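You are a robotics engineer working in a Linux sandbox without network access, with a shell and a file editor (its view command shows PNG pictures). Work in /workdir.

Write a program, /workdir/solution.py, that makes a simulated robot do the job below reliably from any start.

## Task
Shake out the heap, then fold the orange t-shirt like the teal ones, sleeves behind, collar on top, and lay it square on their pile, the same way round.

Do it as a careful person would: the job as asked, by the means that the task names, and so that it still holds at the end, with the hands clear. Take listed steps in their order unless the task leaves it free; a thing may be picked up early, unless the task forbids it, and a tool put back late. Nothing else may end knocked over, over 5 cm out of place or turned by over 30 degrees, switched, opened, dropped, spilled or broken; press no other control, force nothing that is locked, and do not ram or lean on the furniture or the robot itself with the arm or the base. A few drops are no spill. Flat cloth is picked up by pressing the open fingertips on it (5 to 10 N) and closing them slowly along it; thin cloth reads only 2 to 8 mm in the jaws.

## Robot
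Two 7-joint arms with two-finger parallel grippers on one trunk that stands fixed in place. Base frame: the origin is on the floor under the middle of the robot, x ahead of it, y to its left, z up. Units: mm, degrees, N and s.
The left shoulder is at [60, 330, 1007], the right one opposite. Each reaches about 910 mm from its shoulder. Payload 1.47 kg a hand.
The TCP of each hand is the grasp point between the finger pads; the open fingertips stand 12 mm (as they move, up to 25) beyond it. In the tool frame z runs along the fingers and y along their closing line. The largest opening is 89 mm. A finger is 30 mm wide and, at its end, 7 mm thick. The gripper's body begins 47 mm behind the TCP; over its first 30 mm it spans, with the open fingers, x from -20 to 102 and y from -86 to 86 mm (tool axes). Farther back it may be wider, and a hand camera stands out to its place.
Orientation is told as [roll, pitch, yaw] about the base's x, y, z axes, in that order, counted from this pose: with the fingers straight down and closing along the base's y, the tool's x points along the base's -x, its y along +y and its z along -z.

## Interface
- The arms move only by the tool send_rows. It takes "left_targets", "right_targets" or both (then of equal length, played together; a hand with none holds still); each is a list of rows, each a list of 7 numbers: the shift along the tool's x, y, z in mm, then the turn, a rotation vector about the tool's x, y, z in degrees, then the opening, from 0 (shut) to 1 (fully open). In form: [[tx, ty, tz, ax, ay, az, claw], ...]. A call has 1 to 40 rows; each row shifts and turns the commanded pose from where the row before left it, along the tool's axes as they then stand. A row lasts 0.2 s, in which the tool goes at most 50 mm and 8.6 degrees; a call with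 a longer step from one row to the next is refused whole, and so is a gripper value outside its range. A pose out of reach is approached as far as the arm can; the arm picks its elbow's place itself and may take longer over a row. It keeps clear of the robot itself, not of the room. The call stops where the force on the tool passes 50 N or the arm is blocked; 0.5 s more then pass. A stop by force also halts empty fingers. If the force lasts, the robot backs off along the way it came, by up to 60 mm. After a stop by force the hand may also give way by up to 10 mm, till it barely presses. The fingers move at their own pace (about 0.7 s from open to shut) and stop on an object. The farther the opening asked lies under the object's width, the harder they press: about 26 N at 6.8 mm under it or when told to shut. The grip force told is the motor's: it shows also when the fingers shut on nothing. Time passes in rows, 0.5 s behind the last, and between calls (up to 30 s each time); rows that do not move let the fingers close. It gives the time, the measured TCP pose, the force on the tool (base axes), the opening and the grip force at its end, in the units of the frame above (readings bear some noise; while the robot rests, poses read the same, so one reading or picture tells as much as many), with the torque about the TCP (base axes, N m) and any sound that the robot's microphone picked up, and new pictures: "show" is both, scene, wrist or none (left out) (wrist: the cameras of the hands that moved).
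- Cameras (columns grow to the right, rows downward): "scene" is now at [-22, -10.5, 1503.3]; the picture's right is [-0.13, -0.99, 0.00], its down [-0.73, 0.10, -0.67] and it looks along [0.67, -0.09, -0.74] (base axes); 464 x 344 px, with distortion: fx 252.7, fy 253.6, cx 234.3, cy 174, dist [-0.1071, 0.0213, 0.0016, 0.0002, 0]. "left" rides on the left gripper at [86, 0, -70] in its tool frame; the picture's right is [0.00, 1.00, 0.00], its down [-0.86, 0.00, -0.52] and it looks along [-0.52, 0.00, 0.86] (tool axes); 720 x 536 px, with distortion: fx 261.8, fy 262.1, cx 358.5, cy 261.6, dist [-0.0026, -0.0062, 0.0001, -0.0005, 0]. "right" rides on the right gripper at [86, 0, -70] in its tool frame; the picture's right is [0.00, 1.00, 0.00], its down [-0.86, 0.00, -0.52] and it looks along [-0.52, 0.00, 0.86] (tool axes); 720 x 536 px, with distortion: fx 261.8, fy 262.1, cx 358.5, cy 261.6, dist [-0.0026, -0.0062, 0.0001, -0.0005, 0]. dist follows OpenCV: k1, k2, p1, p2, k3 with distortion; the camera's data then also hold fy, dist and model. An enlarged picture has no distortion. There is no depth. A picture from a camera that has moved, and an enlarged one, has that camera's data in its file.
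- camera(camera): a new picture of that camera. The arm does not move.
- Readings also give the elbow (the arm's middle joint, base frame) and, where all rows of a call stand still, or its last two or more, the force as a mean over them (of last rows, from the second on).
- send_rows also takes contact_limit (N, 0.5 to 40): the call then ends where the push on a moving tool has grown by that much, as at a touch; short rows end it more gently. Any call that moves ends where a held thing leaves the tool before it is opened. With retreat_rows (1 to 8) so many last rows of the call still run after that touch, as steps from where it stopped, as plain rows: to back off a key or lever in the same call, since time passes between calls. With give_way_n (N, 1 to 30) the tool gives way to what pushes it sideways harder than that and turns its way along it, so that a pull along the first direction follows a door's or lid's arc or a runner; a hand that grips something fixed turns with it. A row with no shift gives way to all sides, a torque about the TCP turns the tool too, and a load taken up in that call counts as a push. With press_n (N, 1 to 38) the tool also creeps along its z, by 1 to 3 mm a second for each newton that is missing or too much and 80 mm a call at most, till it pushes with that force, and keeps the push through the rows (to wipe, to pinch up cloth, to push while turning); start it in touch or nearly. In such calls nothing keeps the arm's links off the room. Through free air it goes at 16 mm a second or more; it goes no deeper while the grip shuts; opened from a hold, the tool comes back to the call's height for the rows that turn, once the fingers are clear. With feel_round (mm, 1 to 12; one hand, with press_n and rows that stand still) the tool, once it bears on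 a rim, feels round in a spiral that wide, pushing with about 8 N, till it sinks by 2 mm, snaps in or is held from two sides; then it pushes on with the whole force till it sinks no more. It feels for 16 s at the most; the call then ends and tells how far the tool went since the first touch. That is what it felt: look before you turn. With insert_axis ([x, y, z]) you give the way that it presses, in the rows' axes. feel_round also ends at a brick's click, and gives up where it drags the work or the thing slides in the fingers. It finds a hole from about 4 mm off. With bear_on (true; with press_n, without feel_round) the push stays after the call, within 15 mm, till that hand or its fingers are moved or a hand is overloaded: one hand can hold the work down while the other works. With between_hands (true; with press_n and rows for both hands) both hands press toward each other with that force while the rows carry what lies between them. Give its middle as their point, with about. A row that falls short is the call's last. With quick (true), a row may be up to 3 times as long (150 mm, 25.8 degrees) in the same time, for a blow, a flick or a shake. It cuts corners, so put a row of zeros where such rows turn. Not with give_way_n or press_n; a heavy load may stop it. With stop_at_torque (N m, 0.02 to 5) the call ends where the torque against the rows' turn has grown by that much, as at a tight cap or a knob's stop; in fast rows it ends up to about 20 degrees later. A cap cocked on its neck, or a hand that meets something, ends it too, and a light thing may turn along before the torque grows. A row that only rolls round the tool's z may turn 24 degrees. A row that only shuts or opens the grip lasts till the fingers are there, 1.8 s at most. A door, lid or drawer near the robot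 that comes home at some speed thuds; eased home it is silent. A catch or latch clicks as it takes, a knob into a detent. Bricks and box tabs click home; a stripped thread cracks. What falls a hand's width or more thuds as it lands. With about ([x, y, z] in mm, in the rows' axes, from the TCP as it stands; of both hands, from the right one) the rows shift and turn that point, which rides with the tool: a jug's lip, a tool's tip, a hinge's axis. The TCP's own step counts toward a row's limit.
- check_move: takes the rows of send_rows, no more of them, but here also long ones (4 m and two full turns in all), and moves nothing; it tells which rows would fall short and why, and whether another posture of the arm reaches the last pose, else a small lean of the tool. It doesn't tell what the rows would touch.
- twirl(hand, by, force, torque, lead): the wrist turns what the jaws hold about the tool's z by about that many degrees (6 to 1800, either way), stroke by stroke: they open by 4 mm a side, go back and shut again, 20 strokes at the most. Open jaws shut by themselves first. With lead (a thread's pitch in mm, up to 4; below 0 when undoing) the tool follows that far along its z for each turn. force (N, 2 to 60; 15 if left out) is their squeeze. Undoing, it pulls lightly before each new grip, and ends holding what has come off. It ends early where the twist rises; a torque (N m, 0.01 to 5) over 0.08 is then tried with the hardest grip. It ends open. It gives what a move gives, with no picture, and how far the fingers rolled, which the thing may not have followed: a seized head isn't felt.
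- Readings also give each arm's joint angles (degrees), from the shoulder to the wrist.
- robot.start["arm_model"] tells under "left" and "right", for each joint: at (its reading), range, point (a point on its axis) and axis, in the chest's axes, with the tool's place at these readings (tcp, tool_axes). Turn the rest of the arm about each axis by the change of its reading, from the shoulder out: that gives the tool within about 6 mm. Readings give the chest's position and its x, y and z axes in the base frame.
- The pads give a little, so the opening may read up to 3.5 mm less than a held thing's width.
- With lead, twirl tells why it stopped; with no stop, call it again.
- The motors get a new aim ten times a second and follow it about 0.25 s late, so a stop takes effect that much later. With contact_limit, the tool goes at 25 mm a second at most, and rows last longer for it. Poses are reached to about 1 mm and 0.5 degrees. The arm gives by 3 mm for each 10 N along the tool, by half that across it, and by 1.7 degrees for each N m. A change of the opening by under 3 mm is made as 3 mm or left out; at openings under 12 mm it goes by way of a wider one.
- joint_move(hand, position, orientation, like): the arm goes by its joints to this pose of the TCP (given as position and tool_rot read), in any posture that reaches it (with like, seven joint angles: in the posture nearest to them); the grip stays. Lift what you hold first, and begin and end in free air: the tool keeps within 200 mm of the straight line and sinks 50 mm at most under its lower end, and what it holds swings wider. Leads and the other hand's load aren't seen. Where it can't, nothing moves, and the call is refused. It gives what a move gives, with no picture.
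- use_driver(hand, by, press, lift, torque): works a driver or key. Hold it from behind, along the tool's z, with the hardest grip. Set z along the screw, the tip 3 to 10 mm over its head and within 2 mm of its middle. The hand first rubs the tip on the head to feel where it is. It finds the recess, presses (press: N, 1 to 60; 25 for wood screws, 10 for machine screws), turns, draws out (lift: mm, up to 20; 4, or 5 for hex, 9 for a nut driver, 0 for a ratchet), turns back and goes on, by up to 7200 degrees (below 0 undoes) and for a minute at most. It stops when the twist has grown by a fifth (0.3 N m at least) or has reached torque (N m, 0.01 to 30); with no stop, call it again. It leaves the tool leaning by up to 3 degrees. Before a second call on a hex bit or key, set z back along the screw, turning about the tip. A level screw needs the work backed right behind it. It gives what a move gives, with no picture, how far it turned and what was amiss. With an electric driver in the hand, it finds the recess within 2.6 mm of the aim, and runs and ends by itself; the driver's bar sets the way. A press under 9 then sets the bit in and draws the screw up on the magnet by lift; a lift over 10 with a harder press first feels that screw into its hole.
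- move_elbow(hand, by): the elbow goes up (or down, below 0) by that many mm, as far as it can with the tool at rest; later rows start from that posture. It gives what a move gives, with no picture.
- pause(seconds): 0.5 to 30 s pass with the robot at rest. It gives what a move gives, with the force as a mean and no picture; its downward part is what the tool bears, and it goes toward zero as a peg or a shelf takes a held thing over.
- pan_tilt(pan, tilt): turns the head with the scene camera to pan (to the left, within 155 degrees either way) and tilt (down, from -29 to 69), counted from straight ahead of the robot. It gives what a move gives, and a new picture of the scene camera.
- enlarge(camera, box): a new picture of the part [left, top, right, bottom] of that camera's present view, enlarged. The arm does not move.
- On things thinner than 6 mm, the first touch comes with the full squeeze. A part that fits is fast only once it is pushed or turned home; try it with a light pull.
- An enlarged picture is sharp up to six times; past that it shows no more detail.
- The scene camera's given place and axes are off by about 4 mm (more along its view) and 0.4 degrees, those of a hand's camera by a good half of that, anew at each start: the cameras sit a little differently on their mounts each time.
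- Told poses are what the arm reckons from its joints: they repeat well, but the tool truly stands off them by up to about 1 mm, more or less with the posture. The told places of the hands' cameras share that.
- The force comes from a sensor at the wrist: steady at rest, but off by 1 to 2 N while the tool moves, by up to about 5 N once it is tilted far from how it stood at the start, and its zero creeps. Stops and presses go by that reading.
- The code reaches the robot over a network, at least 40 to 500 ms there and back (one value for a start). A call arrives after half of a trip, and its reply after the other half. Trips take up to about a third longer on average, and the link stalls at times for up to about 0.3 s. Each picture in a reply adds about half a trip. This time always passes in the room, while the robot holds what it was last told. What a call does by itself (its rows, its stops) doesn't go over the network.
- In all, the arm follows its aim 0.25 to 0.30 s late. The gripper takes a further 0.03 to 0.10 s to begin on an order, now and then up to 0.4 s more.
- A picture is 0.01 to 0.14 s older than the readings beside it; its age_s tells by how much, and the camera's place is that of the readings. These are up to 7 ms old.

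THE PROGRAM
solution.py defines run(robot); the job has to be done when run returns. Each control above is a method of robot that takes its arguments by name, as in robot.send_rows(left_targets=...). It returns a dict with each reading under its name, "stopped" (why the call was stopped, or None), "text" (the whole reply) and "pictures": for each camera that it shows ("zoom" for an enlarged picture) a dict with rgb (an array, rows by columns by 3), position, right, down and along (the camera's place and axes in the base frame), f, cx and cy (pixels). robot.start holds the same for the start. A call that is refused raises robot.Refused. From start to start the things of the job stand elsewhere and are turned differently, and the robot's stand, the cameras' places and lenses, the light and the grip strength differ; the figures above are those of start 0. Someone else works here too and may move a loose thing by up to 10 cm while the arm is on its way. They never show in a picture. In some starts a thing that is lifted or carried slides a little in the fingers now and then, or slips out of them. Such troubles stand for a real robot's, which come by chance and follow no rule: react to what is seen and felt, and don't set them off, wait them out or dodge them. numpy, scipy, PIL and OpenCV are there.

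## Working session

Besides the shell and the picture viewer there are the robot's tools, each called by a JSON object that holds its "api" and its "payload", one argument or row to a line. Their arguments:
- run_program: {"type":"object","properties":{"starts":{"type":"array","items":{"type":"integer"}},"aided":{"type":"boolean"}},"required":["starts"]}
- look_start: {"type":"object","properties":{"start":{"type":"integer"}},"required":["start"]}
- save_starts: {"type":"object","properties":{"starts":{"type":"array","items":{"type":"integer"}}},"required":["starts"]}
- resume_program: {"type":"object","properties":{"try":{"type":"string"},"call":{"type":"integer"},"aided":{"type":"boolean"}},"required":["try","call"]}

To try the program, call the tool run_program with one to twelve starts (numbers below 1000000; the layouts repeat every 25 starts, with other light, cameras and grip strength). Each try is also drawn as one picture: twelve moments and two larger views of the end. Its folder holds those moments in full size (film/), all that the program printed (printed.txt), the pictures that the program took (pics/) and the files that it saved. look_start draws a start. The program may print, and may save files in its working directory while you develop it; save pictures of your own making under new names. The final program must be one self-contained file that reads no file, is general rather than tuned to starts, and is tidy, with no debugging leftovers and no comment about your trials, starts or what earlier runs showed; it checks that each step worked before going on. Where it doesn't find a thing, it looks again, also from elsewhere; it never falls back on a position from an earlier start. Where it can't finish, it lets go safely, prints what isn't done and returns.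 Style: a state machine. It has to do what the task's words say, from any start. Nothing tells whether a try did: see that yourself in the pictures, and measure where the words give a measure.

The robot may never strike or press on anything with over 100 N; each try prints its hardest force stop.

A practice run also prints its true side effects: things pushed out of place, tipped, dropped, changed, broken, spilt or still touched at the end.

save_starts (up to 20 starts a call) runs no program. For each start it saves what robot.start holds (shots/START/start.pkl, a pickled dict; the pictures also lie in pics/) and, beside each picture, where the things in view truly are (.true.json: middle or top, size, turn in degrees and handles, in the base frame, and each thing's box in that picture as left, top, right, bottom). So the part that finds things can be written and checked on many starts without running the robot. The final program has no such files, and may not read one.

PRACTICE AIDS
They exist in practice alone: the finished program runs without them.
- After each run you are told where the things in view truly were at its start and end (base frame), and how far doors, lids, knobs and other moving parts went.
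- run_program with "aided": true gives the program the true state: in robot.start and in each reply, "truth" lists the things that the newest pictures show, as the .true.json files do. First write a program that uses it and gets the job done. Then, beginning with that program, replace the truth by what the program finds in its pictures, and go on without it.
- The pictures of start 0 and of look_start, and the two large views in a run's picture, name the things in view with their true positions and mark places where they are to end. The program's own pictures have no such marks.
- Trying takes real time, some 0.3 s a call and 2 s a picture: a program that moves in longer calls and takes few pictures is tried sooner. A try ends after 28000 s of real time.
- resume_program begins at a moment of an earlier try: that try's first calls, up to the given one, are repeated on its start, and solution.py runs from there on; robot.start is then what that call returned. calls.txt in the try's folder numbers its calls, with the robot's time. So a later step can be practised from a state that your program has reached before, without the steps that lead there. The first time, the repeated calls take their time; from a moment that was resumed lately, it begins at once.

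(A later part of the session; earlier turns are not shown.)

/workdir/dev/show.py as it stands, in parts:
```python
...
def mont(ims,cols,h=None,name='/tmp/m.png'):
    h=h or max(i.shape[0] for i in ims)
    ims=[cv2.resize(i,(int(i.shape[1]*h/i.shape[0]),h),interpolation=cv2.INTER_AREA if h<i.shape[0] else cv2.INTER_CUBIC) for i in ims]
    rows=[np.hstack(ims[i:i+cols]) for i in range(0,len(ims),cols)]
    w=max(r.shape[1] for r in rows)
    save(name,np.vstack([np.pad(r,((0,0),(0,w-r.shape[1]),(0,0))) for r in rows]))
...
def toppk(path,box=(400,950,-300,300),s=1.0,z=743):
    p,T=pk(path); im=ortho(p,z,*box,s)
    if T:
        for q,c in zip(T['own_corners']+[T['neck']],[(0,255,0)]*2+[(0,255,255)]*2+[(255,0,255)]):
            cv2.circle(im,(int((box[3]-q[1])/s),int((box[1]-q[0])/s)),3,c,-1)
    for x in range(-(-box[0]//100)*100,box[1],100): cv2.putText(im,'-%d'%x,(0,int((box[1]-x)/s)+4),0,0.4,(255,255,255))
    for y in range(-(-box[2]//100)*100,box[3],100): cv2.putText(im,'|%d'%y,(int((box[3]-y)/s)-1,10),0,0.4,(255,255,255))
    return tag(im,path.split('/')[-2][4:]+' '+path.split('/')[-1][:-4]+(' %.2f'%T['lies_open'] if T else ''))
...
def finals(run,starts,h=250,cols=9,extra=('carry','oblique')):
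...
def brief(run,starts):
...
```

{"api": "run_program", "payload": {
  "starts": [39,47,27,38,37,45,25,30,32,33,35,26],
  "aided": true
}}

```text
start 39: the program ran to its end; ended at 655 s after 282 calls; force stops 0; side effects: none; picture: runs/017_start39/film.png
truly, at the start (base frame, mm): orange t-shirt middle [641.0, -41.0, 772.0], its own corners (two of the hem, then the upper outer ends) [[562.0, -45.0, 741.0], [634.0, -36.0, 741.0], [690.0, -139.0, 741.0], [586.0, 36.0, 741.0]], the middle of its top edge [725.0, -63.0, 745.0], 21% lying open; folded teal t-shirt middle [668.0, 350.0, 771.0], turned -75.0 degrees; folded teal t-shirt middle [681.0, 352.0, 750.0], turned -78.0 degrees
truly, at the end (base frame, mm): orange t-shirt middle [535.0, 0.0, 755.0], its own corners (two of the hem, then the upper outer ends) [[626.0, -92.0, 749.0], [480.0, -222.0, 747.0], [680.0, 2.0, 745.0], [556.0, 152.0, 749.0]], the middle of its top edge [539.0, 139.0, 761.0], 40% lying open; folded teal t-shirt middle [664.0, 314.0, 771.0], turned -90.0 degrees; folded teal t-shirt middle [678.0, 313.0, 750.0], turned -89.0 degrees; washing basket middle [855.0, -368.0, 780.0], turned 177.0 degrees

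start 47: the program ran to its end; ended at 226 s after 96 calls; force stops 0; side effects: none; picture: runs/017_start47/film.png
truly, at the start (base frame, mm): orange t-shirt middle [641.0, -41.0, 772.0], its own corners (two of the hem, then the upper outer ends) [[562.0, -45.0, 741.0], [634.0, -36.0, 741.0], [690.0, -139.0, 741.0], [586.0, 36.0, 741.0]], the middle of its top edge [725.0, -63.0, 745.0], 21% lying open; folded teal t-shirt middle [666.0, 352.0, 771.0], turned -80.0 degrees; folded teal t-shirt middle [679.0, 353.0, 750.0], turned -82.0 degrees
truly, at the end (base frame, mm): orange t-shirt middle [653.0, 321.0, 797.0], its own corners (two of the hem, then the upper outer ends) [[730.0, 351.0, 792.0], [692.0, 279.0, 792.0], [705.0, 298.0, 783.0], [695.0, 322.0, 787.0]], the middle of its top edge [771.0, 317.0, 783.0], 30% lying open; folded teal t-shirt middle [660.0, 319.0, 771.0], turned -93.0 degrees; folded teal t-shirt middle [672.0, 315.0, 750.0], turned -93.0 degrees; washing basket middle [838.0, -329.0, 780.0], turned 180.0 degrees

start 27: the program ran to its end; ended at 621 s after 243 calls; force stops 0; side effects: none; picture: runs/017_start27/film.png
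truly, at the start (base frame, mm): orange t-shirt middle [635.0, -59.0, 772.0], its own corners (two of the hem, then the upper outer ends) [[714.0, -54.0, 741.0], [642.0, -63.0, 741.0], [586.0, 39.0, 741.0], [690.0, -136.0, 741.0]], the middle of its top edge [551.0, -37.0, 745.0], 20% lying open
truly, at the end (base frame, mm): orange t-shirt middle [661.0, 29.0, 746.0], its own corners (two of the hem, then the upper outer ends) [[434.0, 151.0, 737.0], [440.0, -16.0, 735.0], [766.0, 18.0, 741.0], [742.0, 199.0, 741.0]], the middle of its top edge [861.0, -11.0, 742.0], 70% lying open; washing basket middle [893.0, -333.0, 780.0], turned -171.0 degrees; folded teal t-shirt middle [644.0, 313.0, 771.0], turned -83.0 degrees

start 38: the program ran to its end; ended at 264 s after 108 calls; force stops 0; side effects: none; picture: runs/017_start38/film.png
truly, at the start (base frame, mm): orange t-shirt middle [635.0, -59.0, 772.0], its own corners (two of the hem, then the upper outer ends) [[714.0, -54.0, 741.0], [642.0, -63.0, 741.0], [586.0, 39.0, 741.0], [690.0, -136.0, 741.0]], the middle of its top edge [551.0, -37.0, 745.0], 20% lying open
truly, at the end (base frame, mm): orange t-shirt middle [637.0, 327.0, 798.0], its own corners (two of the hem, then the upper outer ends) [[731.0, 366.0, 789.0], [701.0, 274.0, 783.0], [677.0, 306.0, 794.0], [676.0, 341.0, 795.0]], the middle of its top edge [754.0, 318.0, 783.0], 28% lying open; folded teal t-shirt middle [649.0, 328.0, 771.0], turned -96.0 degrees; folded teal t-shirt middle [660.0, 321.0, 750.0], turned -96.0 degrees; washing basket middle [878.0, -358.0, 780.0], turned 176.0 degrees

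start 37: the program ran to its end; ended at 220 s after 94 calls; force stops 0; side effects: none; picture: runs/017_start37/film.png
truly, at the start (base frame, mm): orange t-shirt middle [641.0, -41.0, 772.0], its own corners (two of the hem, then the upper outer ends) [[562.0, -45.0, 741.0], [634.0, -36.0, 741.0], [690.0, -139.0, 741.0], [586.0, 36.0, 741.0]], the middle of its top edge [725.0, -63.0, 745.0], 21% lying open; folded teal t-shirt middle [642.0, 355.0, 771.0], turned -87.0 degrees; folded teal t-shirt middle [653.0, 349.0, 750.0], turned -90.0 degrees
truly, at the end (base frame, mm): orange t-shirt middle [624.0, 339.0, 798.0], its own corners (two of the hem, then the upper outer ends) [[698.0, 365.0, 783.0], [658.0, 300.0, 790.0], [666.0, 309.0, 793.0], [669.0, 345.0, 798.0]], the middle of its top edge [742.0, 340.0, 785.0], 29% lying open; folded teal t-shirt middle [637.0, 339.0, 771.0], turned -94.0 degrees; folded teal t-shirt middle [649.0, 334.0, 750.0], turned -94.0 degrees; washing basket middle [874.0, -324.0, 780.0], turned 174.0 degrees

start 45: the program ran to its end; ended at 220 s after 92 calls; force stops 0; side effects: none; picture: runs/017_start45/film.png
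truly, at the start (base frame, mm): orange t-shirt middle [641.0, -41.0, 772.0], its own corners (two of the hem, then the upper outer ends) [[562.0, -45.0, 741.0], [634.0, -36.0, 741.0], [690.0, -139.0, 741.0], [586.0, 36.0, 741.0]], the middle of its top edge [725.0, -63.0, 745.0], 21% lying open; folded teal t-shirt middle [642.0, 356.0, 771.0], turned -87.0 degrees; folded teal t-shirt middle [653.0, 349.0, 750.0], turned -90.0 degrees
truly, at the end (base frame, mm): orange t-shirt middle [629.0, 339.0, 798.0], its own corners (two of the hem, then the upper outer ends) [[729.0, 380.0, 789.0], [681.0, 290.0, 796.0], [667.0, 345.0, 801.0], [668.0, 310.0, 803.0]], the middle of its top edge [743.0, 331.0, 783.0], 29% lying open; folded teal t-shirt middle [637.0, 339.0, 771.0], turned -94.0 degrees; folded teal t-shirt middle [649.0, 334.0, 750.0], turned -94.0 degrees; washing basket middle [913.0, -343.0, 780.0], turned -177.0 degrees

start 25: the program ran to its end; ended at 647 s after 267 calls; force stops 0; side effects: none; picture: runs/017_start25/film.png
truly, at the start (base frame, mm): orange t-shirt middle [641.0, -41.0, 772.0], its own corners (two of the hem, then the upper outer ends) [[562.0, -45.0, 741.0], [634.0, -36.0, 741.0], [690.0, -139.0, 741.0], [586.0, 36.0, 741.0]], the middle of its top edge [725.0, -63.0, 745.0], 21% lying open; folded teal t-shirt middle [623.0, 356.0, 771.0], turned -92.0 degrees; folded teal t-shirt middle [633.0, 346.0, 750.0], turned -95.0 degrees
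truly, at the end (base frame, mm): orange t-shirt middle [612.0, 356.0, 798.0], its own corners (two of the hem, then the upper outer ends) [[671.0, 388.0, 796.0], [673.0, 267.0, 801.0], [651.0, 353.0, 794.0], [661.0, 349.0, 795.0]], the middle of its top edge [726.0, 352.0, 783.0], 29% lying open; folded teal t-shirt middle [623.0, 356.0, 771.0], turned -92.0 degrees; folded teal t-shirt middle [633.0, 346.0, 750.0], turned -95.0 degrees; washing basket middle [828.0, -339.0, 780.0], turned -168.0 degrees

start 30: the program ran to its end; ended at 251 s after 114 calls; force stops 0; side effects: tee on the floor; picture: runs/017_start30/film.png
truly, at the start (base frame, mm): orange t-shirt middle [641.0, -41.0, 772.0], its own corners (two of the hem, then the upper outer ends) [[562.0, -45.0, 741.0], [634.0, -36.0, 741.0], [690.0, -139.0, 741.0], [586.0, 36.0, 741.0]], the middle of its top edge [725.0, -63.0, 745.0], 21% lying open; folded teal t-shirt middle [635.0, 356.0, 771.0], turned -88.0 degrees; folded teal t-shirt middle [646.0, 348.0, 750.0], turned -91.0 degrees
truly, at the end (base frame, mm): orange t-shirt middle [408.0, -56.0, 17.0], its own corners (two of the hem, then the upper outer ends) [[434.0, 130.0, 2.0], [460.0, -13.0, 1.0], [370.0, -40.0, 10.0], [274.0, -22.0, 8.0]], the middle of its top edge [380.0, -196.0, 16.0], 34% lying open; washing basket middle [850.0, -337.0, 780.0], turned -175.0 degrees

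start 32: the program ran to its end; ended at 384 s after 139 calls; force stops 0; side effects: none; picture: runs/017_start32/film.png
truly, at the start (base frame, mm): orange t-shirt middle [641.0, -41.0, 772.0], its own corners (two of the hem, then the upper outer ends) [[562.0, -45.0, 741.0], [634.0, -36.0, 741.0], [690.0, -139.0, 741.0], [586.0, 36.0, 741.0]], the middle of its top edge [725.0, -63.0, 745.0], 21% lying open; folded teal t-shirt middle [633.0, 353.0, 771.0], turned -91.0 degrees; folded teal t-shirt middle [643.0, 344.0, 750.0], turned -94.0 degrees
truly, at the end (base frame, mm): orange t-shirt middle [622.0, 349.0, 799.0], its own corners (two of the hem, then the upper outer ends) [[710.0, 400.0, 792.0], [682.0, 306.0, 786.0], [674.0, 326.0, 793.0], [664.0, 363.0, 787.0]], the middle of its top edge [734.0, 346.0, 783.0], 28% lying open; folded teal t-shirt middle [633.0, 353.0, 771.0], turned -91.0 degrees; folded teal t-shirt middle [643.0, 344.0, 750.0], turned -94.0 degrees; washing basket middle [890.0, -333.0, 780.0], turned -177.0 degrees

start 33: the program ran to its end; ended at 630 s after 240 calls; force stops 0; side effects: none; picture: runs/017_start33/film.png
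truly, at the start (base frame, mm): orange t-shirt middle [641.0, -41.0, 772.0], its own corners (two of the hem, then the upper outer ends) [[562.0, -45.0, 741.0], [634.0, -36.0, 741.0], [690.0, -139.0, 741.0], [586.0, 36.0, 741.0]], the middle of its top edge [725.0, -63.0, 745.0], 21% lying open; folded teal t-shirt middle [605.0, 353.0, 771.0], turned -97.0 degrees; folded teal t-shirt middle [614.0, 338.0, 750.0], turned -100.0 degrees
truly, at the end (base frame, mm): orange t-shirt middle [660.0, 21.0, 748.0], its own corners (two of the hem, then the upper outer ends) [[431.0, 59.0, 726.0], [437.0, -17.0, 742.0], [763.0, -4.0, 741.0], [755.0, 46.0, 750.0]], the middle of its top edge [860.0, 29.0, 742.0], 50% lying open; folded teal t-shirt middle [605.0, 353.0, 771.0], turned -97.0 degrees; folded teal t-shirt middle [614.0, 338.0, 750.0], turned -100.0 degrees

start 35: the program ran to its end; ended at 281 s after 117 calls; force stops 0; side effects: none; picture: runs/017_start35/film.png
truly, at the start (base frame, mm): orange t-shirt middle [641.0, -41.0, 772.0], its own corners (two of the hem, then the upper outer ends) [[562.0, -45.0, 741.0], [634.0, -36.0, 741.0], [690.0, -139.0, 741.0], [586.0, 36.0, 741.0]], the middle of its top edge [725.0, -63.0, 745.0], 21% lying open
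truly, at the end (base frame, mm): orange t-shirt middle [621.0, 346.0, 799.0], its own corners (two of the hem, then the upper outer ends) [[699.0, 396.0, 783.0], [664.0, 306.0, 801.0], [652.0, 346.0, 789.0], [664.0, 361.0, 793.0]], the middle of its top edge [735.0, 345.0, 783.0], 30% lying open; folded teal t-shirt middle [632.0, 346.0, 771.0], turned -90.0 degrees; folded teal t-shirt middle [645.0, 345.0, 750.0], turned -90.0 degrees; washing basket middle [905.0, -336.0, 780.0], turned -170.0 degrees

start 26: the program ran to its end; ended at 630 s after 253 calls; force stops 0; side effects: tee is still touched; picture: runs/017_start26/film.png
truly, at the start (base frame, mm): orange t-shirt middle [635.0, -59.0, 772.0], its own corners (two of the hem, then the upper outer ends) [[714.0, -55.0, 741.0], [642.0, -64.0, 741.0], [586.0, 39.0, 741.0], [690.0, -136.0, 741.0]], the middle of its top edge [551.0, -37.0, 745.0], 20% lying open; folded teal t-shirt middle [612.0, 356.0, 771.0], turned -86.0 degrees; folded teal t-shirt middle [626.0, 351.0, 750.0], turned -89.0 degrees; washing basket middle [871.0, -318.0, 780.0], turned 176.0 degrees
truly, at the end (base frame, mm): orange t-shirt middle [745.0, -46.0, 758.0], its own corners (two of the hem, then the upper outer ends) [[803.0, 124.0, 758.0], [842.0, 74.0, 744.0], [822.0, 19.0, 761.0], [718.0, -25.0, 784.0]], the middle of its top edge [731.0, -124.0, 789.0], 26% lying open; washing basket middle [871.0, -318.0, 780.0], turned 176.0 degrees; folded teal t-shirt middle [612.0, 356.0, 771.0], turned -86.0 degrees; folded teal t-shirt middle [626.0, 351.0, 750.0], turned -89.0 degrees
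```

```bash
cd /workdir; python3 -c "
import sys; sys.path.insert(0,'dev')
from show import *
S=[39,47,27,38,37,45,25,30,32,33,35,26]
brief('017',S)
finals('017',[39,47,27,38,37,45,25,32,33,35],h=250,cols=6)
"
```

```text
<39 {}> survey shake_out spread tuck tuck <NEED 48 lacking 64> nudge <NEED 48 lacking 64> sight_pile <PILE [664.0, 314.0, 771.0] -90.0> <PILE [664.0, 314.0, 771.0] -90.0> <NEED 0 lacking 7> stack inspect <FINAL (-107, -80) (-108, 81) (92, -97) (91, 96) w 161 193 neck (102, 9) own (63, 69) (72, -57) (40, -15) (36, 12) top 821.0 size None> <inspect: the shirt is not square on the pile (24 mm off)> fetch recover shake_out <shake_out: no cloth in the left hand> recover shake_out <shake_out: no cloth in the left hand> recover shake_out <shake_out: the shirt has been moved> recover shake_out <shake_out: no cloth in the left hand> recover shake_out <shake_out: no cloth in the left hand> recover shake_out spread spread <spread: the shirt does not hang from both hem corners> spread <spread: the shirt does not hang from both hem corners> shake_out <dev time limit>
<47 {}> survey shake_out spread tuck tuck <NEED 48 lacking 58> nudge <NEED 48 lacking 58> sight_pile <PILE [660.0, 319.0, 771.0] -93.0> <PILE [660.0, 319.0, 771.0] -93.0> <NEED -2 lacking -2> stack inspect <FINAL (-108, -78) (-104, 89) (100, -98) (90, 102) w 167 200 neck (110, 3) own (68, 35) (34, -38) (46, -18) (34, 4) top 819.0 size None> <The shirt lies folded on the pile, within 14 mm of its edges.>
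<27 {}> survey shake_out spread spread tuck tuck <NEED 48 lacking 48> nudge <NEED 48 lacking 48> sight_pile <PILE [644.0, 313.0, 771.0] -83.0> <PILE [644.0, 313.0, 771.0] -83.0> <NEED -3 lacking -3> stack inspect <FINAL (-113, -73) (-111, 86) (89, -97) (95, 103) w 159 200 neck (107, 4) own (55, 16) (32, -81) (52, -31) (35, -4) top 823.0 size None> <inspect: the shirt is not square on the pile (16 mm off)> fetch recover shake_out <shake_out: the shirt has been moved> recover shake_out <shake_out: the shirt has been moved> recover shake_out shake_out spread <spread: the shirt does not hang from both hem corners> spread spread tuck <dev time limit>
<38 {}> survey shake_out spread spread tuck tuck <NEED 36 lacking 36> nudge <NEED 36 lacking 36> sight_pile <PILE [649.0, 328.0, 771.0] -96.0> <PILE [649.0, 328.0, 771.0] -96.0> <NEED -16 lacking -16> stack inspect <FINAL (-107, -83) (-112, 77) (97, -94) (92, 97) w 160 191 neck (105, 1) own (77, 46) (57, -48) (30, -18) (25, 15) top 822.0 size None> <The shirt lies folded on the pile, within 8 mm of its edges.>
<37 {}> survey shake_out spread tuck tuck <NEED 24 lacking 24> nudge <NEED 24 lacking 24> sight_pile <PILE [637.0, 339.0, 771.0] -94.0> <PILE [637.0, 339.0, 771.0] -94.0> <NEED -13 lacking -13> stack inspect <FINAL (-110, -86) (-111, 81) (97, -97) (97, 91) w 167 188 neck (104, 8) own (59, 30) (23, -37) (31, -27) (31, 8) top 822.0 size None> <The shirt lies folded on the pile, within 9 mm of its edges.>
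<45 {}> survey shake_out spread tuck tuck <NEED 22 lacking 22> nudge <NEED 22 lacking 22> sight_pile <PILE [637.0, 339.0, 771.0] -94.0> <PILE [637.0, 339.0, 771.0] -94.0> <NEED -15 lacking -15> stack inspect <FINAL (-106, -84) (-103, 85) (103, -95) (102, 88) w 169 183 neck (106, 0) own (88, 47) (47, -45) (29, 8) (32, -26) top 822.0 size None> <The shirt lies folded on the pile, within 12 mm of its edges.>
<25 {'slips': [('lay_on_pile', ['right'], 0.6)]}> survey shake_out spread tuck tuck <NEED -13 lacking -13> stack <INJECT ('lay_on_pile', ['right'], 0.6)> <stack: no cloth in the right hand> recover shake_out <shake_out: the shirt has been moved> recover shake_out <shake_out: the shirt has been moved> recover shake_out <shake_out: the shirt has been moved> recover shake_out <shake_out: the shirt has been moved> recover shake_out <shake_out: the shirt has been moved> recover shake_out <shake_out: the shirt has been moved> recover shake_out shake_out spread tuck tuck <NEED -13 lacking -13> stack inspect <FINAL (-108, -88) (-108, 93) (97, -88) (100, 92) w 181 180 neck (103, 0) own (46, 33) (53, -87) (28, -2) (38, -5) top 822.0 size None> <inspect: the shirt is not square on the pile (18 mm off)> fetch <dev time limit>
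<30 {'slips': [('lift_and_shake<spread', ['left'], 0.5, 'quick')]}> survey shake_out spread <INJECT ('lift_and_shake<spread', ['left'], 0.5, 'quick')> <spread: no cloth in the left hand> recover shake_out <shake_out: the shirt has been moved> recover shake_out <shake_out: the shirt has been moved> recover shake_out shake_out <shake_out: the shirt has been moved> recover <The orange shirt is nowhere on the table.> <Not done: the shirt is shaken out, but not folded or on the pile.>
<32 {'slips': [('tuck', ['right'], 0.5)]}> survey shake_out spread tuck <INJECT ('tuck', ['right'], 0.5)> <tuck: no cloth in the right hand> recover shake_out shake_out spread tuck tuck <NEED -0 lacking -0> stack inspect <FINAL (-109, -89) (-110, 78) (103, -91) (97, 89) w 167 180 neck (101, -5) own (76, 48) (49, -46) (41, -26) (30, 10) top 822.0 size None> <The shirt lies folded on the pile, within 8 mm of its edges.>
<33 {'fail_first': True}> survey shake_out spread tuck tuck <NEED -54 lacking -54> stack inspect <FINAL (-106, -83) (-106, 91) (98, -112) (96, 95) w 174 207 neck (110, 6) own (41, 48) (45, -65) (52, -15) (27, 6) top 821.0 size None> <inspect: the shirt is not square on the pile (18 mm off)> fetch recover shake_out <shake_out: the shirt has been moved> recover shake_out <shake_out: the shirt has been moved> recover shake_out <shake_out: the shirt has been moved> recover shake_out shake_out spread <spread: the shirt does not hang from both hem corners> spread spread tuck tuck <dev time limit>
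<35 {'slips': [('draw_out<shake_out', ['right'], 0.4)]}> survey shake_out <INJECT ('draw_out<shake_out', ['right'], 0.4)> <shake_out: no cloth in the right hand> recover shake_out spread tuck tuck <NEED 12 lacking 12> nudge <NEED 12 lacking 12> sight_pile <PILE [632.0, 346.0, 771.0] -90.0> <PILE [632.0, 346.0, 771.0] -90.0> <NEED -4 lacking -4> stack inspect <FINAL (-109, -97) (-108, 91) (105, -86) (85, 105) w 188 191 neck (103, -1) own (67, 50) (32, -40) (20, 0) (32, 15) top 824.0 size None> <The shirt lies folded on the pile, within 14 mm of its edges.>
<26 {'slips': [('turn', ['left'], 0.4)]}> survey shake_out spread <INJECT ('turn', ['left'], 0.4)> <spread: no cloth in the left hand> recover shake_out <shake_out: the shirt has been moved> recover shake_out <shake_out: the shirt has been moved> recover shake_out <shake_out: the shirt has been moved> recover shake_out <shake_out: the shirt has been moved> recover shake_out shake_out spread <spread: the shirt does not hang from both hem corners> spread spread tuck tuck <NEED -5 lacking -5> stack inspect <FINAL (-134, -75) (-114, 82) (70, -117) (74, 113) w 157 230 neck (91, -11) own (77, 53) (32, -46) (36, -16) (52, 0) top 818.0 size None> <inspect: the shirt is not square on the pile (28 mm off)> fetch recover shake_out <shake_out: the shirt has been moved> recover <dev time limit>
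```

View /tmp/m.png

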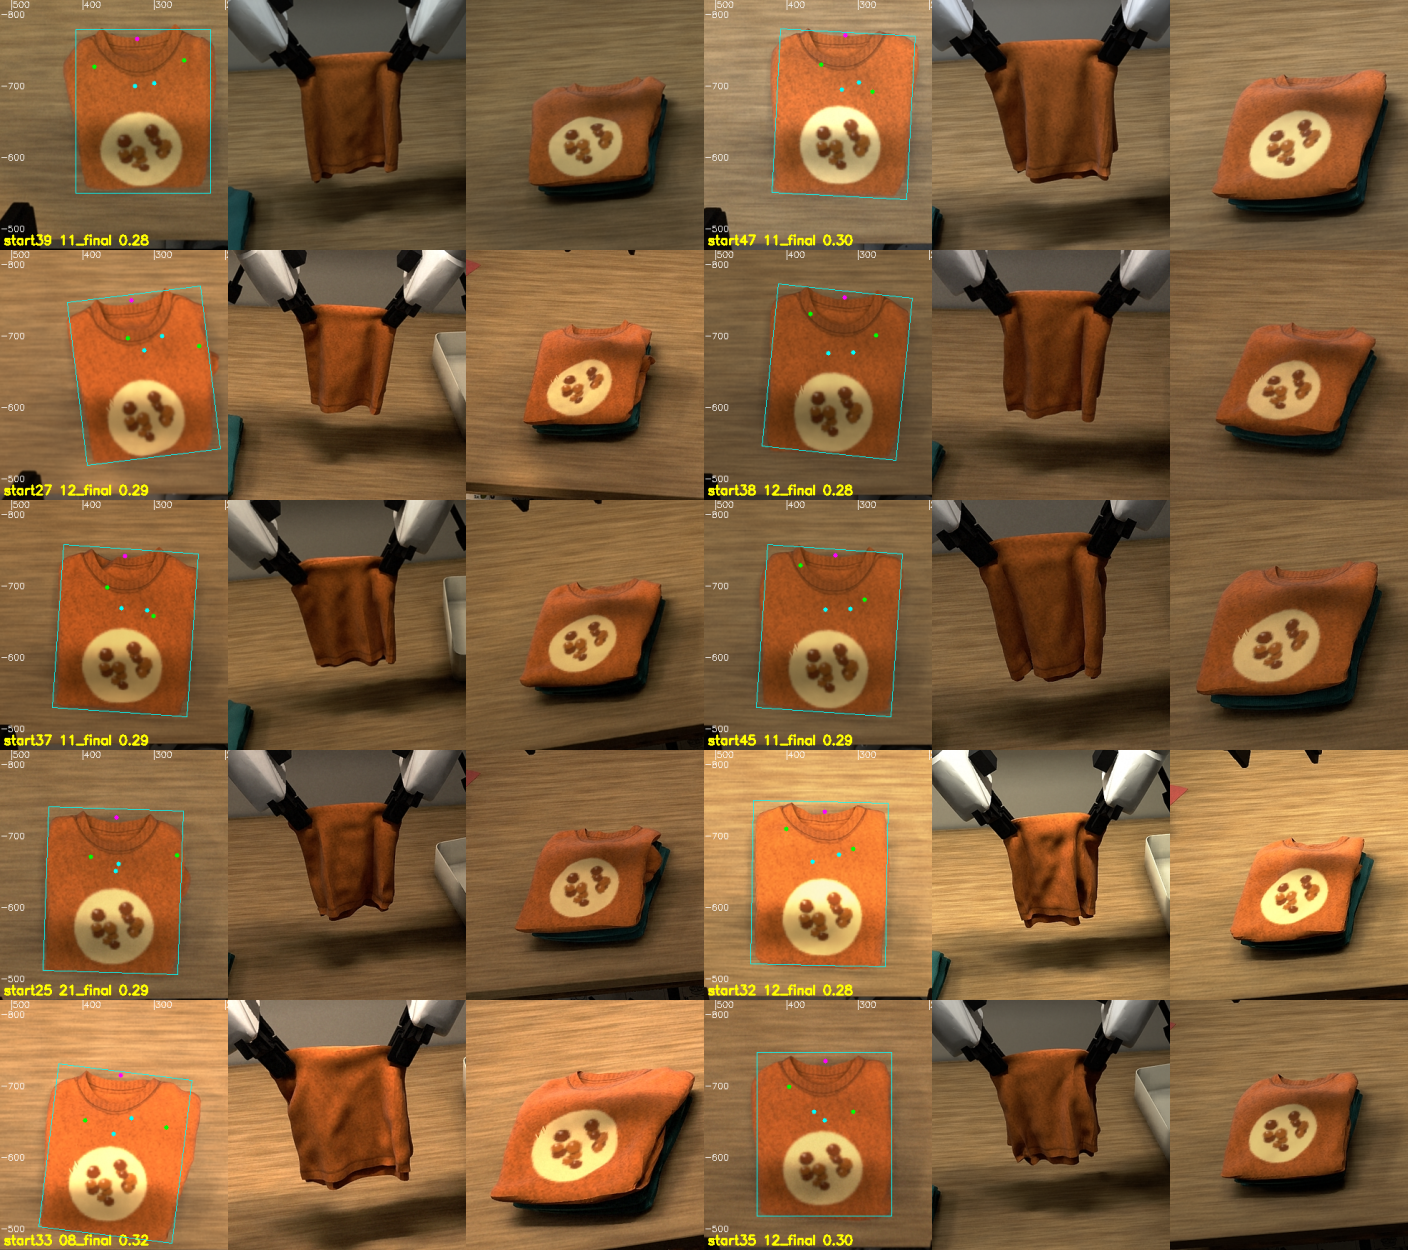

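```bash
cd /workdir; cat >> dev/show.py <<'E'
def seq(run,s,first=0,last=99,cols=6,h=270,box=(380,930,-330,330)):
    fs=[f for f in sorted(glob.glob(f'/workdir/runs/{run}_start{s}/*.pkl')) if not any(t in f for t in ('carry','second','oblique','survey','sight'))]
    return [toppk(f,box) for f in fs if first<=int(f.split('/')[-1].split('_')[0])<=last]
E
python3 -c "
import sys; sys.path.insert(0,'dev')
from show import *
mont(seq('017',30,4,9)[:6]+seq('017',25,8,15)[:8]+seq('017',39,14,26)[:10],6,250)
"; grep -v '^     T' runs/017_start30/log.txt | sed -e 's/ q\[[^]]*\]//g' | cut -c1-200 | sed -n '50,150p'
```

```text
spread: no cloth in the left hand
== recover table 739.3009519178282
#35 recover t=79.6 w=394 l [621, 142, 1280] op35.9 F[0.1, 0.0, 0.1] e292 | r [621, -143, 1279] op2.9 F[-0.5, -0.2, -0.5] e-304
#36 park<recover t=82.4 w=407 l [600, 220, 920] op35.9 F[0.1, 0.0, 0.0] e302 | r [621, -143, 1279] op2.9 F[-0.2, -0.4, -0.5] e-304
#37 recover t=89.0 w=445 l [600, 220, 919] op35.9 F[0.4, 0.0, 0.0] e302 | r [482, 9, 755] op2.9 F[0.5, 0.0, -0.2] e-250
#38 release<recover t=91.2 w=456 l [600, 220, 919] op35.9 F[0.2, 0.1, 0.0] e302 | r [475, 8, 845] op40.1 F[0.2, 0.0, -0.1] e-267
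== look table 739.3009519178282
#39 park<look t=93.8 w=458 l [600, 220, 919] op35.9 F[0.1, 0.0, 0.1] e302 | r [600, -219, 919] op40.1 F[0.1, 0.0, -0.1] e-304
#40 park<look t=94.7 w=459 l [600, 220, 919] op35.9 F[0.2, 0.1, 0.1] e302 | r [600, -219, 919] op40.1 F[0.1, 0.1, -0.2] e-304
#41 pictures_from<pictures_from<overview t=96.7 w=462 l [610, 50, 1150] op88.7 F[0.1, 0.0, -0.2] e262 | r [600, -219, 919] op40.1 F[0.0, 0.2, -0.1] e-304
   find_front None
   find_hem None
== shake_out table 739.3009519178282
   find_ends [array([860.55, -52.85]), array([482.93,  13.46])]
#43 take_ends<shake_out t=99.5 w=465 l [539, 247, 939] op37.2 F[0.4, 0.1, 0.1] e318 | r [600, -219, 919] op40.1 F[0.2, 0.3, -0.2] e-304
#44 take<take_ends<shake_out t=102.5 w=468 l [540, 247, 939] op37.2 F[0.4, 0.0, 0.2] e318 | r [870, -54, 880] op35.9 F[-0.7, -0.4, 0.0] e-214
   still [870.21 -52.85] 0.81 0.05
#45 pinch<take<take_ends t=104.7 w=475 l [540, 247, 939] op37.2 F[0.4, -0.2, 0.2] e318 | r [871, -53, 758] op35.9 F[-0.7, -0.5, -0.1] e-206
#46 pinch<take<take_ends<shake_out t=105.9 w=483 l [540, 247, 939] op37.2 F[0.4, -0.2, 0.2] e318 | r [876, -53, 754] op35.9 F[-1.1, 0.2, 1.8] e-209
#47 pinch<take<take_ends<shake_out t=107.1 w=491 l [540, 247, 939] op37.2 F[0.4, -0.2, 0.2] e318 | r [878, -52, 752] op35.9 F[-0.8, -0.3, 3.3] e-211
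#48 pinch<take<take_ends<shake_out t=109.0 w=502 l [539, 247, 939] op37.2 F[0.3, -0.1, 0.1] e318 | r [882, -45, 752] op5.1 F[-1.8, -1.3, 5.8] e-212
#49 take_ends<shake_out t=112.2 w=525 l [540, 247, 939] op37.2 F[0.1, 0.0, 0.2] e318 | r [556, -189, 776] op5.1 F[0.3, -0.1, -0.3] e-300
#50 take<take_ends<shake_out t=114.0 w=537 l [483, 13, 870] op37.2 F[0.1, -0.1, 0.3] e262 | r [556, -188, 776] op5.1 F[0.3, 0.2, -0.3] e-300
   still [482.93  13.46] 0.82 0.29
shake_out: the shirt has been moved
== recover table 739.3009519178282
#51 recover t=115.4 w=546 l [483, 13, 869] op37.2 F[0.2, 0.1, 0.1] e262 | r [556, -189, 776] op5.1 F[0.1, 0.2, -0.2] e-300
#52 park<recover t=117.5 w=557 l [600, 218, 920] op37.2 F[-0.1, 0.1, 0.2] e304 | r [556, -188, 776] op5.1 F[0.2, 0.0, -0.3] e-300
#53 recover t=126.0 w=618 l [600, 219, 919] op37.2 F[0.1, 0.0, 0.1] e304 | r [482, 9, 756] op4.8 F[0.8, 0.1, 1.3] e-241
#54 release<recover t=128.0 w=633 l [600, 219, 919] op37.2 F[-0.1, 0.0, 0.1] e304 | r [474, 8, 845] op39.5 F[0.0, -0.2, -0.3] e-260
== look table 739.3009519178282
#55 park<look t=129.5 w=636 l [600, 218, 919] op37.2 F[-0.1, -0.1, 0.0] e304 | r [600, -219, 919] op39.5 F[0.1, 0.1, 0.0] e-304
#56 park<look t=131.1 w=637 l [600, 221, 919] op37.2 F[-0.1, 0.2, 0.2] e305 | r [600, -219, 919] op39.5 F[-0.3, -0.1, -0.1] e-303
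#57 pictures_from<pictures_from<overview t=133.2 w=640 l [610, 49, 1150] op88.7 F[-0.1, 0.3, 0.2] e262 | r [600, -219, 919] op39.5 F[-0.1, 0.0, 0.1] e-303
   find_front None
   find_hem None
== shake_out table 739.3009519178282
   find_ends [array([460.96, -14.43]), array([800.  ,  60.74])]
#59 take_ends<shake_out t=136.0 w=643 l [540, 286, 940] op37.6 F[-0.5, 0.4, 0.7] e324 | r [600, -219, 919] op39.5 F[0.0, -0.1, 0.0] e-303
#60 take<take_ends<shake_out t=138.6 w=646 l [540, 286, 939] op37.6 F[0.0, 0.3, 0.2] e323 | r [461, -16, 870] op35.5 F[0.1, 0.1, 0.0] e-269
   still [460.96 -14.43] 0.63 0.07
#61 pinch<take<take_ends t=140.7 w=652 l [540, 286, 939] op37.6 F[0.1, 0.2, 0.4] e324 | r [461, -15, 748] op35.5 F[-0.1, 0.0, 2.2] e-239
#62 pinch<take<take_ends<shake_out t=141.9 w=661 l [540, 286, 939] op37.6 F[0.1, 0.2, 0.4] e323 | r [461, -13, 746] op35.5 F[-1.0, -0.3, 5.2] e-238
#63 pinch<take<take_ends<shake_out t=143.8 w=676 l [540, 286, 939] op37.6 F[0.2, 0.2, 0.4] e323 | r [462, -8, 746] op5.5 F[-0.7, -0.9, 7.1] e-236
#64 take_ends<shake_out t=146.8 w=702 l [540, 286, 939] op37.6 F[0.0, 0.0, 0.3] e323 | r [725, -140, 771] op4.8 F[-0.1, 0.0, 0.1] e-262
#65 take<take_ends<shake_out t=149.0 w=720 l [812, 60, 876] op37.6 F[0.1, -0.2, 0.7] e224 | r [725, -140, 770] op4.8 F[-0.1, -0.1, -0.3] e-262
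   still [812.06  60.74] 0.88 0.34
shake_out: the shirt has been moved
== recover table 739.3009519178282
#66 recover t=150.3 w=731 l [812, 60, 875] op34.4 F[-0.1, 0.0, 0.2] e225 | r [724, -139, 770] op4.8 F[-0.1, 0.0, -0.4] e-262
#67 park<recover t=152.8 w=750 l [600, 219, 920] op34.4 F[-0.2, 0.1, 0.2] e304 | r [724, -140, 770] op4.8 F[-0.2, -0.1, -0.3] e-262
#68 recover t=161.8 w=820 l [600, 219, 920] op34.4 F[0.0, 0.1, 0.0] e304 | r [483, 8, 754] op5.1 F[0.2, 0.1, 0.8] e-229
#69 release<recover t=164.6 w=840 l [600, 219, 919] op34.4 F[0.3, 0.1, 0.0] e304 | r [474, 9, 844] op40.1 F[0.2, -0.2, -0.1] e-251
== look table 739.3009519178282
#70 park<look t=166.8 w=843 l [600, 219, 920] op34.4 F[0.1, 0.2, 0.1] e304 | r [599, -219, 920] op40.1 F[-0.2, -0.1, -0.2] e-305
#71 park<look t=168.4 w=845 l [600, 220, 919] op34.4 F[0.1, 0.3, 0.1] e305 | r [599, -219, 920] op40.1 F[-0.1, -0.2, -0.2] e-305
#72 pictures_from<pictures_from<overview t=170.6 w=848 l [610, 50, 1150] op88.3 F[-0.2, -0.3, 0.2] e263 | r [599, -219, 920] op40.1 F[-0.2, 0.1, -0.1] e-306
   find_front None
   find_hem None
== shake_out table 739.3009519178282
   find_ends [array([457.41, -17.36]), array([836.65,  66.74])]
#74 take_ends<shake_out t=173.4 w=852 l [540, 284, 939] op37.6 F[-0.1, 0.3, 0.2] e323 | r [599, -219, 920] op40.1 F[0.1, 0.0, -0.1] e-305
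#75 take<take_ends<shake_out t=175.2 w=855 l [540, 283, 939] op37.6 F[0.0, 0.0, 0.2] e323 | r [458, -18, 869] op35.9 F[0.1, -0.3, -0.3] e-271
   still [457.41 -17.36] 0.59 0.01
#76 pinch<take<take_ends t=178.0 w=869 l [540, 283, 939] op37.6 F[0.0, -0.1, 0.3] e323 | r [457, -18, 748] op35.9 F[-0.2, 0.1, -0.1] e-243
#77 pinch<take<take_ends<shake_out t=179.2 w=879 l [540, 283, 940] op37.6 F[0.1, 0.0, 0.4] e323 | r [458, -17, 742] op36.5 F[-1.3, -0.2, 4.6] e-241
#78 pinch<take<take_ends<shake_out t=181.1 w=897 l [540, 283, 940] op37.6 F[-0.1, 0.0, 0.3] e323 | r [459, -10, 742] op5.1 F[0.1, -1.2, 6.3] e-239
#79 take_ends<shake_out t=183.3 w=922 l [540, 283, 939] op37.6 F[0.1, 0.4, 0.1] e323 | r [762, -134, 766] op3.2 F[0.1, 0.4, 0.0] e-262
#80 take<take_ends<shake_out t=185.8 w=943 l [847, 66, 876] op37.6 F[0.6, -0.3, 0.0] e224 | r [762, -135, 765] op3.2 F[-0.2, 0.1, -0.2] e-262
   still [847.68  66.74] 0.92 0.22
#81 pinch<take<take_ends t=188.0 w=959 l [848, 68, 756] op37.6 F[-0.3, -0.3, -0.3] e218 | r [762, -135, 765] op3.2 F[-0.4, 0.2, -0.2] e-262
#82 pinch<take<take_ends<shake_out t=189.2 w=968 l [853, 67, 751] op37.6 F[-1.0, 0.1, 3.3] e219 | r [762, -135, 765] op3.2 F[-0.3, -0.1, -0.2] e-262
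#83 pinch<take<take_ends<shake_out t=191.1 w=984 l [857, 60, 751] op6.1 F[-1.6, 0.9, 6.7] e218 | r [762, -135, 766] op3.2 F[-0.2, 0.0, -0.2] e-262
#84 lift_and_shake<shake_out t=194.9 w=1026 l [622, 101, 1194] op3.6 F[-0.1, -0.1, -0.2] e282 | r [620, -105, 1199] op3.2 F[-0.5, -0.1, -0.4] e-285
#85 lift_and_shake<shake_out t=199.3 w=1068 l [622, 185, 1195] op3.6 F[-0.1, -1.0, -0.2] e307 | r [620, -189, 1199] op3.6 F[-0.6, 1.1, -0.4] e-309
#86 lift_and_shake<shake_out t=201.1 w=1084 l [621, 185, 1280] op3.6 F[0.1, -1.1, -0.2] e306 | r [620, -184, 1280] op3.2 F[-0.8, 0.8, -0.5] e-308
#87 lift_and_shake<shake_out t=203.3 w=1103 l [619, 185, 1179] op3.6 F[-0.2, -1.0, 0.4] e319 | r [620, -184, 1180] op3.2 F[-0.6, 0.9, 0.0] e-318
   find_hanging Hanging(depth=258.0, middle=-58.49968347752691, print_seen=False)
#88 draw_out<shake_out t=208.4 w=1148 l [472, 223, 751] op3.6 F[2.0, -0.2, 5.9] e305 | r [473, -148, 747] op3.2 F[0.1, 0.9, 0.5] e-285
#89 release<draw_out<shake_out t=210.5 w=1166 l [462, 223, 837] op26.4 F[0.1, -0.3, -0.2] e325 | r [466, -148, 836] op26.8 F[-0.1, 0.2, -0.1] e-310
== look table 739.3009519178282
#90 park<look t=212.2 w=1173 l [462, 223, 838] op26.4 F[0.1, 0.1, 0.2] e325 | r [601, -220, 919] op26.8 F[-0.2, 0.2, -0.3] e-303
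#91 park<look t=213.9 w=1175 l [600, 220, 919] op26.4 F[-0.4, 0.0, 0.7] e302 | r [600, -220, 920] op26.8 F[0.1, 0.3, -0.1] e-303
#92 pictures_from<pictures_from<overview t=215.9 w=1179 l [610, 50, 1149] op88.7 F[0.2, -0.3, 0.1] e262 | r [600, -220, 920] op26.8 F[0.0, 0.4, -0.1] e-303
   find_front None
   find_hem None
== shake_out table 739.3009519178282
   find_ends [array([636.9 ,  17.98]), array([453.06, 245.25])]
#94 take_ends<shake_out t=218.8 w=1184 l [539, 318, 940] op37.6 F[-0.2, 0.0, 0.7] e327 | r [600, -220, 919] op26.8 F[0.0, 0.0, -0.3] e-303
#95 take<take_ends<shake_out t=221.4 w=1187 l [539, 318, 940] op37.6 F[0.1, -0.2, 0.2] e327 | r [637, 17, 870] op35.5 F[-0.1, 0.4, -0.1] e-208
   still [636.9   17.98] 0.93 0.03
#96 pinch<take<take_ends t=224.2 w=1199 l [539, 318, 940] op37.6 F[0.0, -0.1, 0.1] e327 | r [636, 19, 747] op35.5 F[0.0, 0.4, -0.2] e-198
#97 pinch<take<take_ends<shake_out t=225.4 w=1208 l [539, 318, 940] op37.6 F[0.1, -0.1, 0.0] e327 | r [637, 20, 741] op35.9 F[-1.0, -0.1, 4.0] e-197
#98 pinch<take<take_ends<shake_out t=227.2 w=1222 l [539, 318, 940] op37.6 F[0.0, 0.0, 0.1] e327 | r [639, 26, 741] op6.1 F[-0.8, -1.8, 7.7] e-195
#99 take_ends<shake_out t=228.7 w=1234 l [539, 318, 940] op37.6 F[0.1, -0.2, 0.1] e327 | r [524, 43, 764] op3.6 F[0.3, 0.1, -0.1] e-204
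#100 take<take_ends<shake_out t=229.9 w=1246 l [453, 246, 870] op37.6 F[0.1, 0.2, 0.2] e328 | r [524, 44, 764] op3.6 F[-0.2, 0.5, -0.1] e-204
   still [453.06 245.25] 0.58 0.53
shake_out: the shirt has been moved
== recover table 739.3009519178282
#101 recover t=231.7 w=1257 l [453, 245, 870] op34.4 F[0.1, 0.1, 0.3] e328 | r [524, 44, 764] op3.6 F[-0.1, 0.4, -0.1] e-204
#102 park<recover t=233.4 w=1267 l [600, 220, 919] op34.4 F[-0.2, -0.1, 0.2] e302 | r [524, 44, 764] op3.6 F[0.0, 0.4, -0.1] e-204
```

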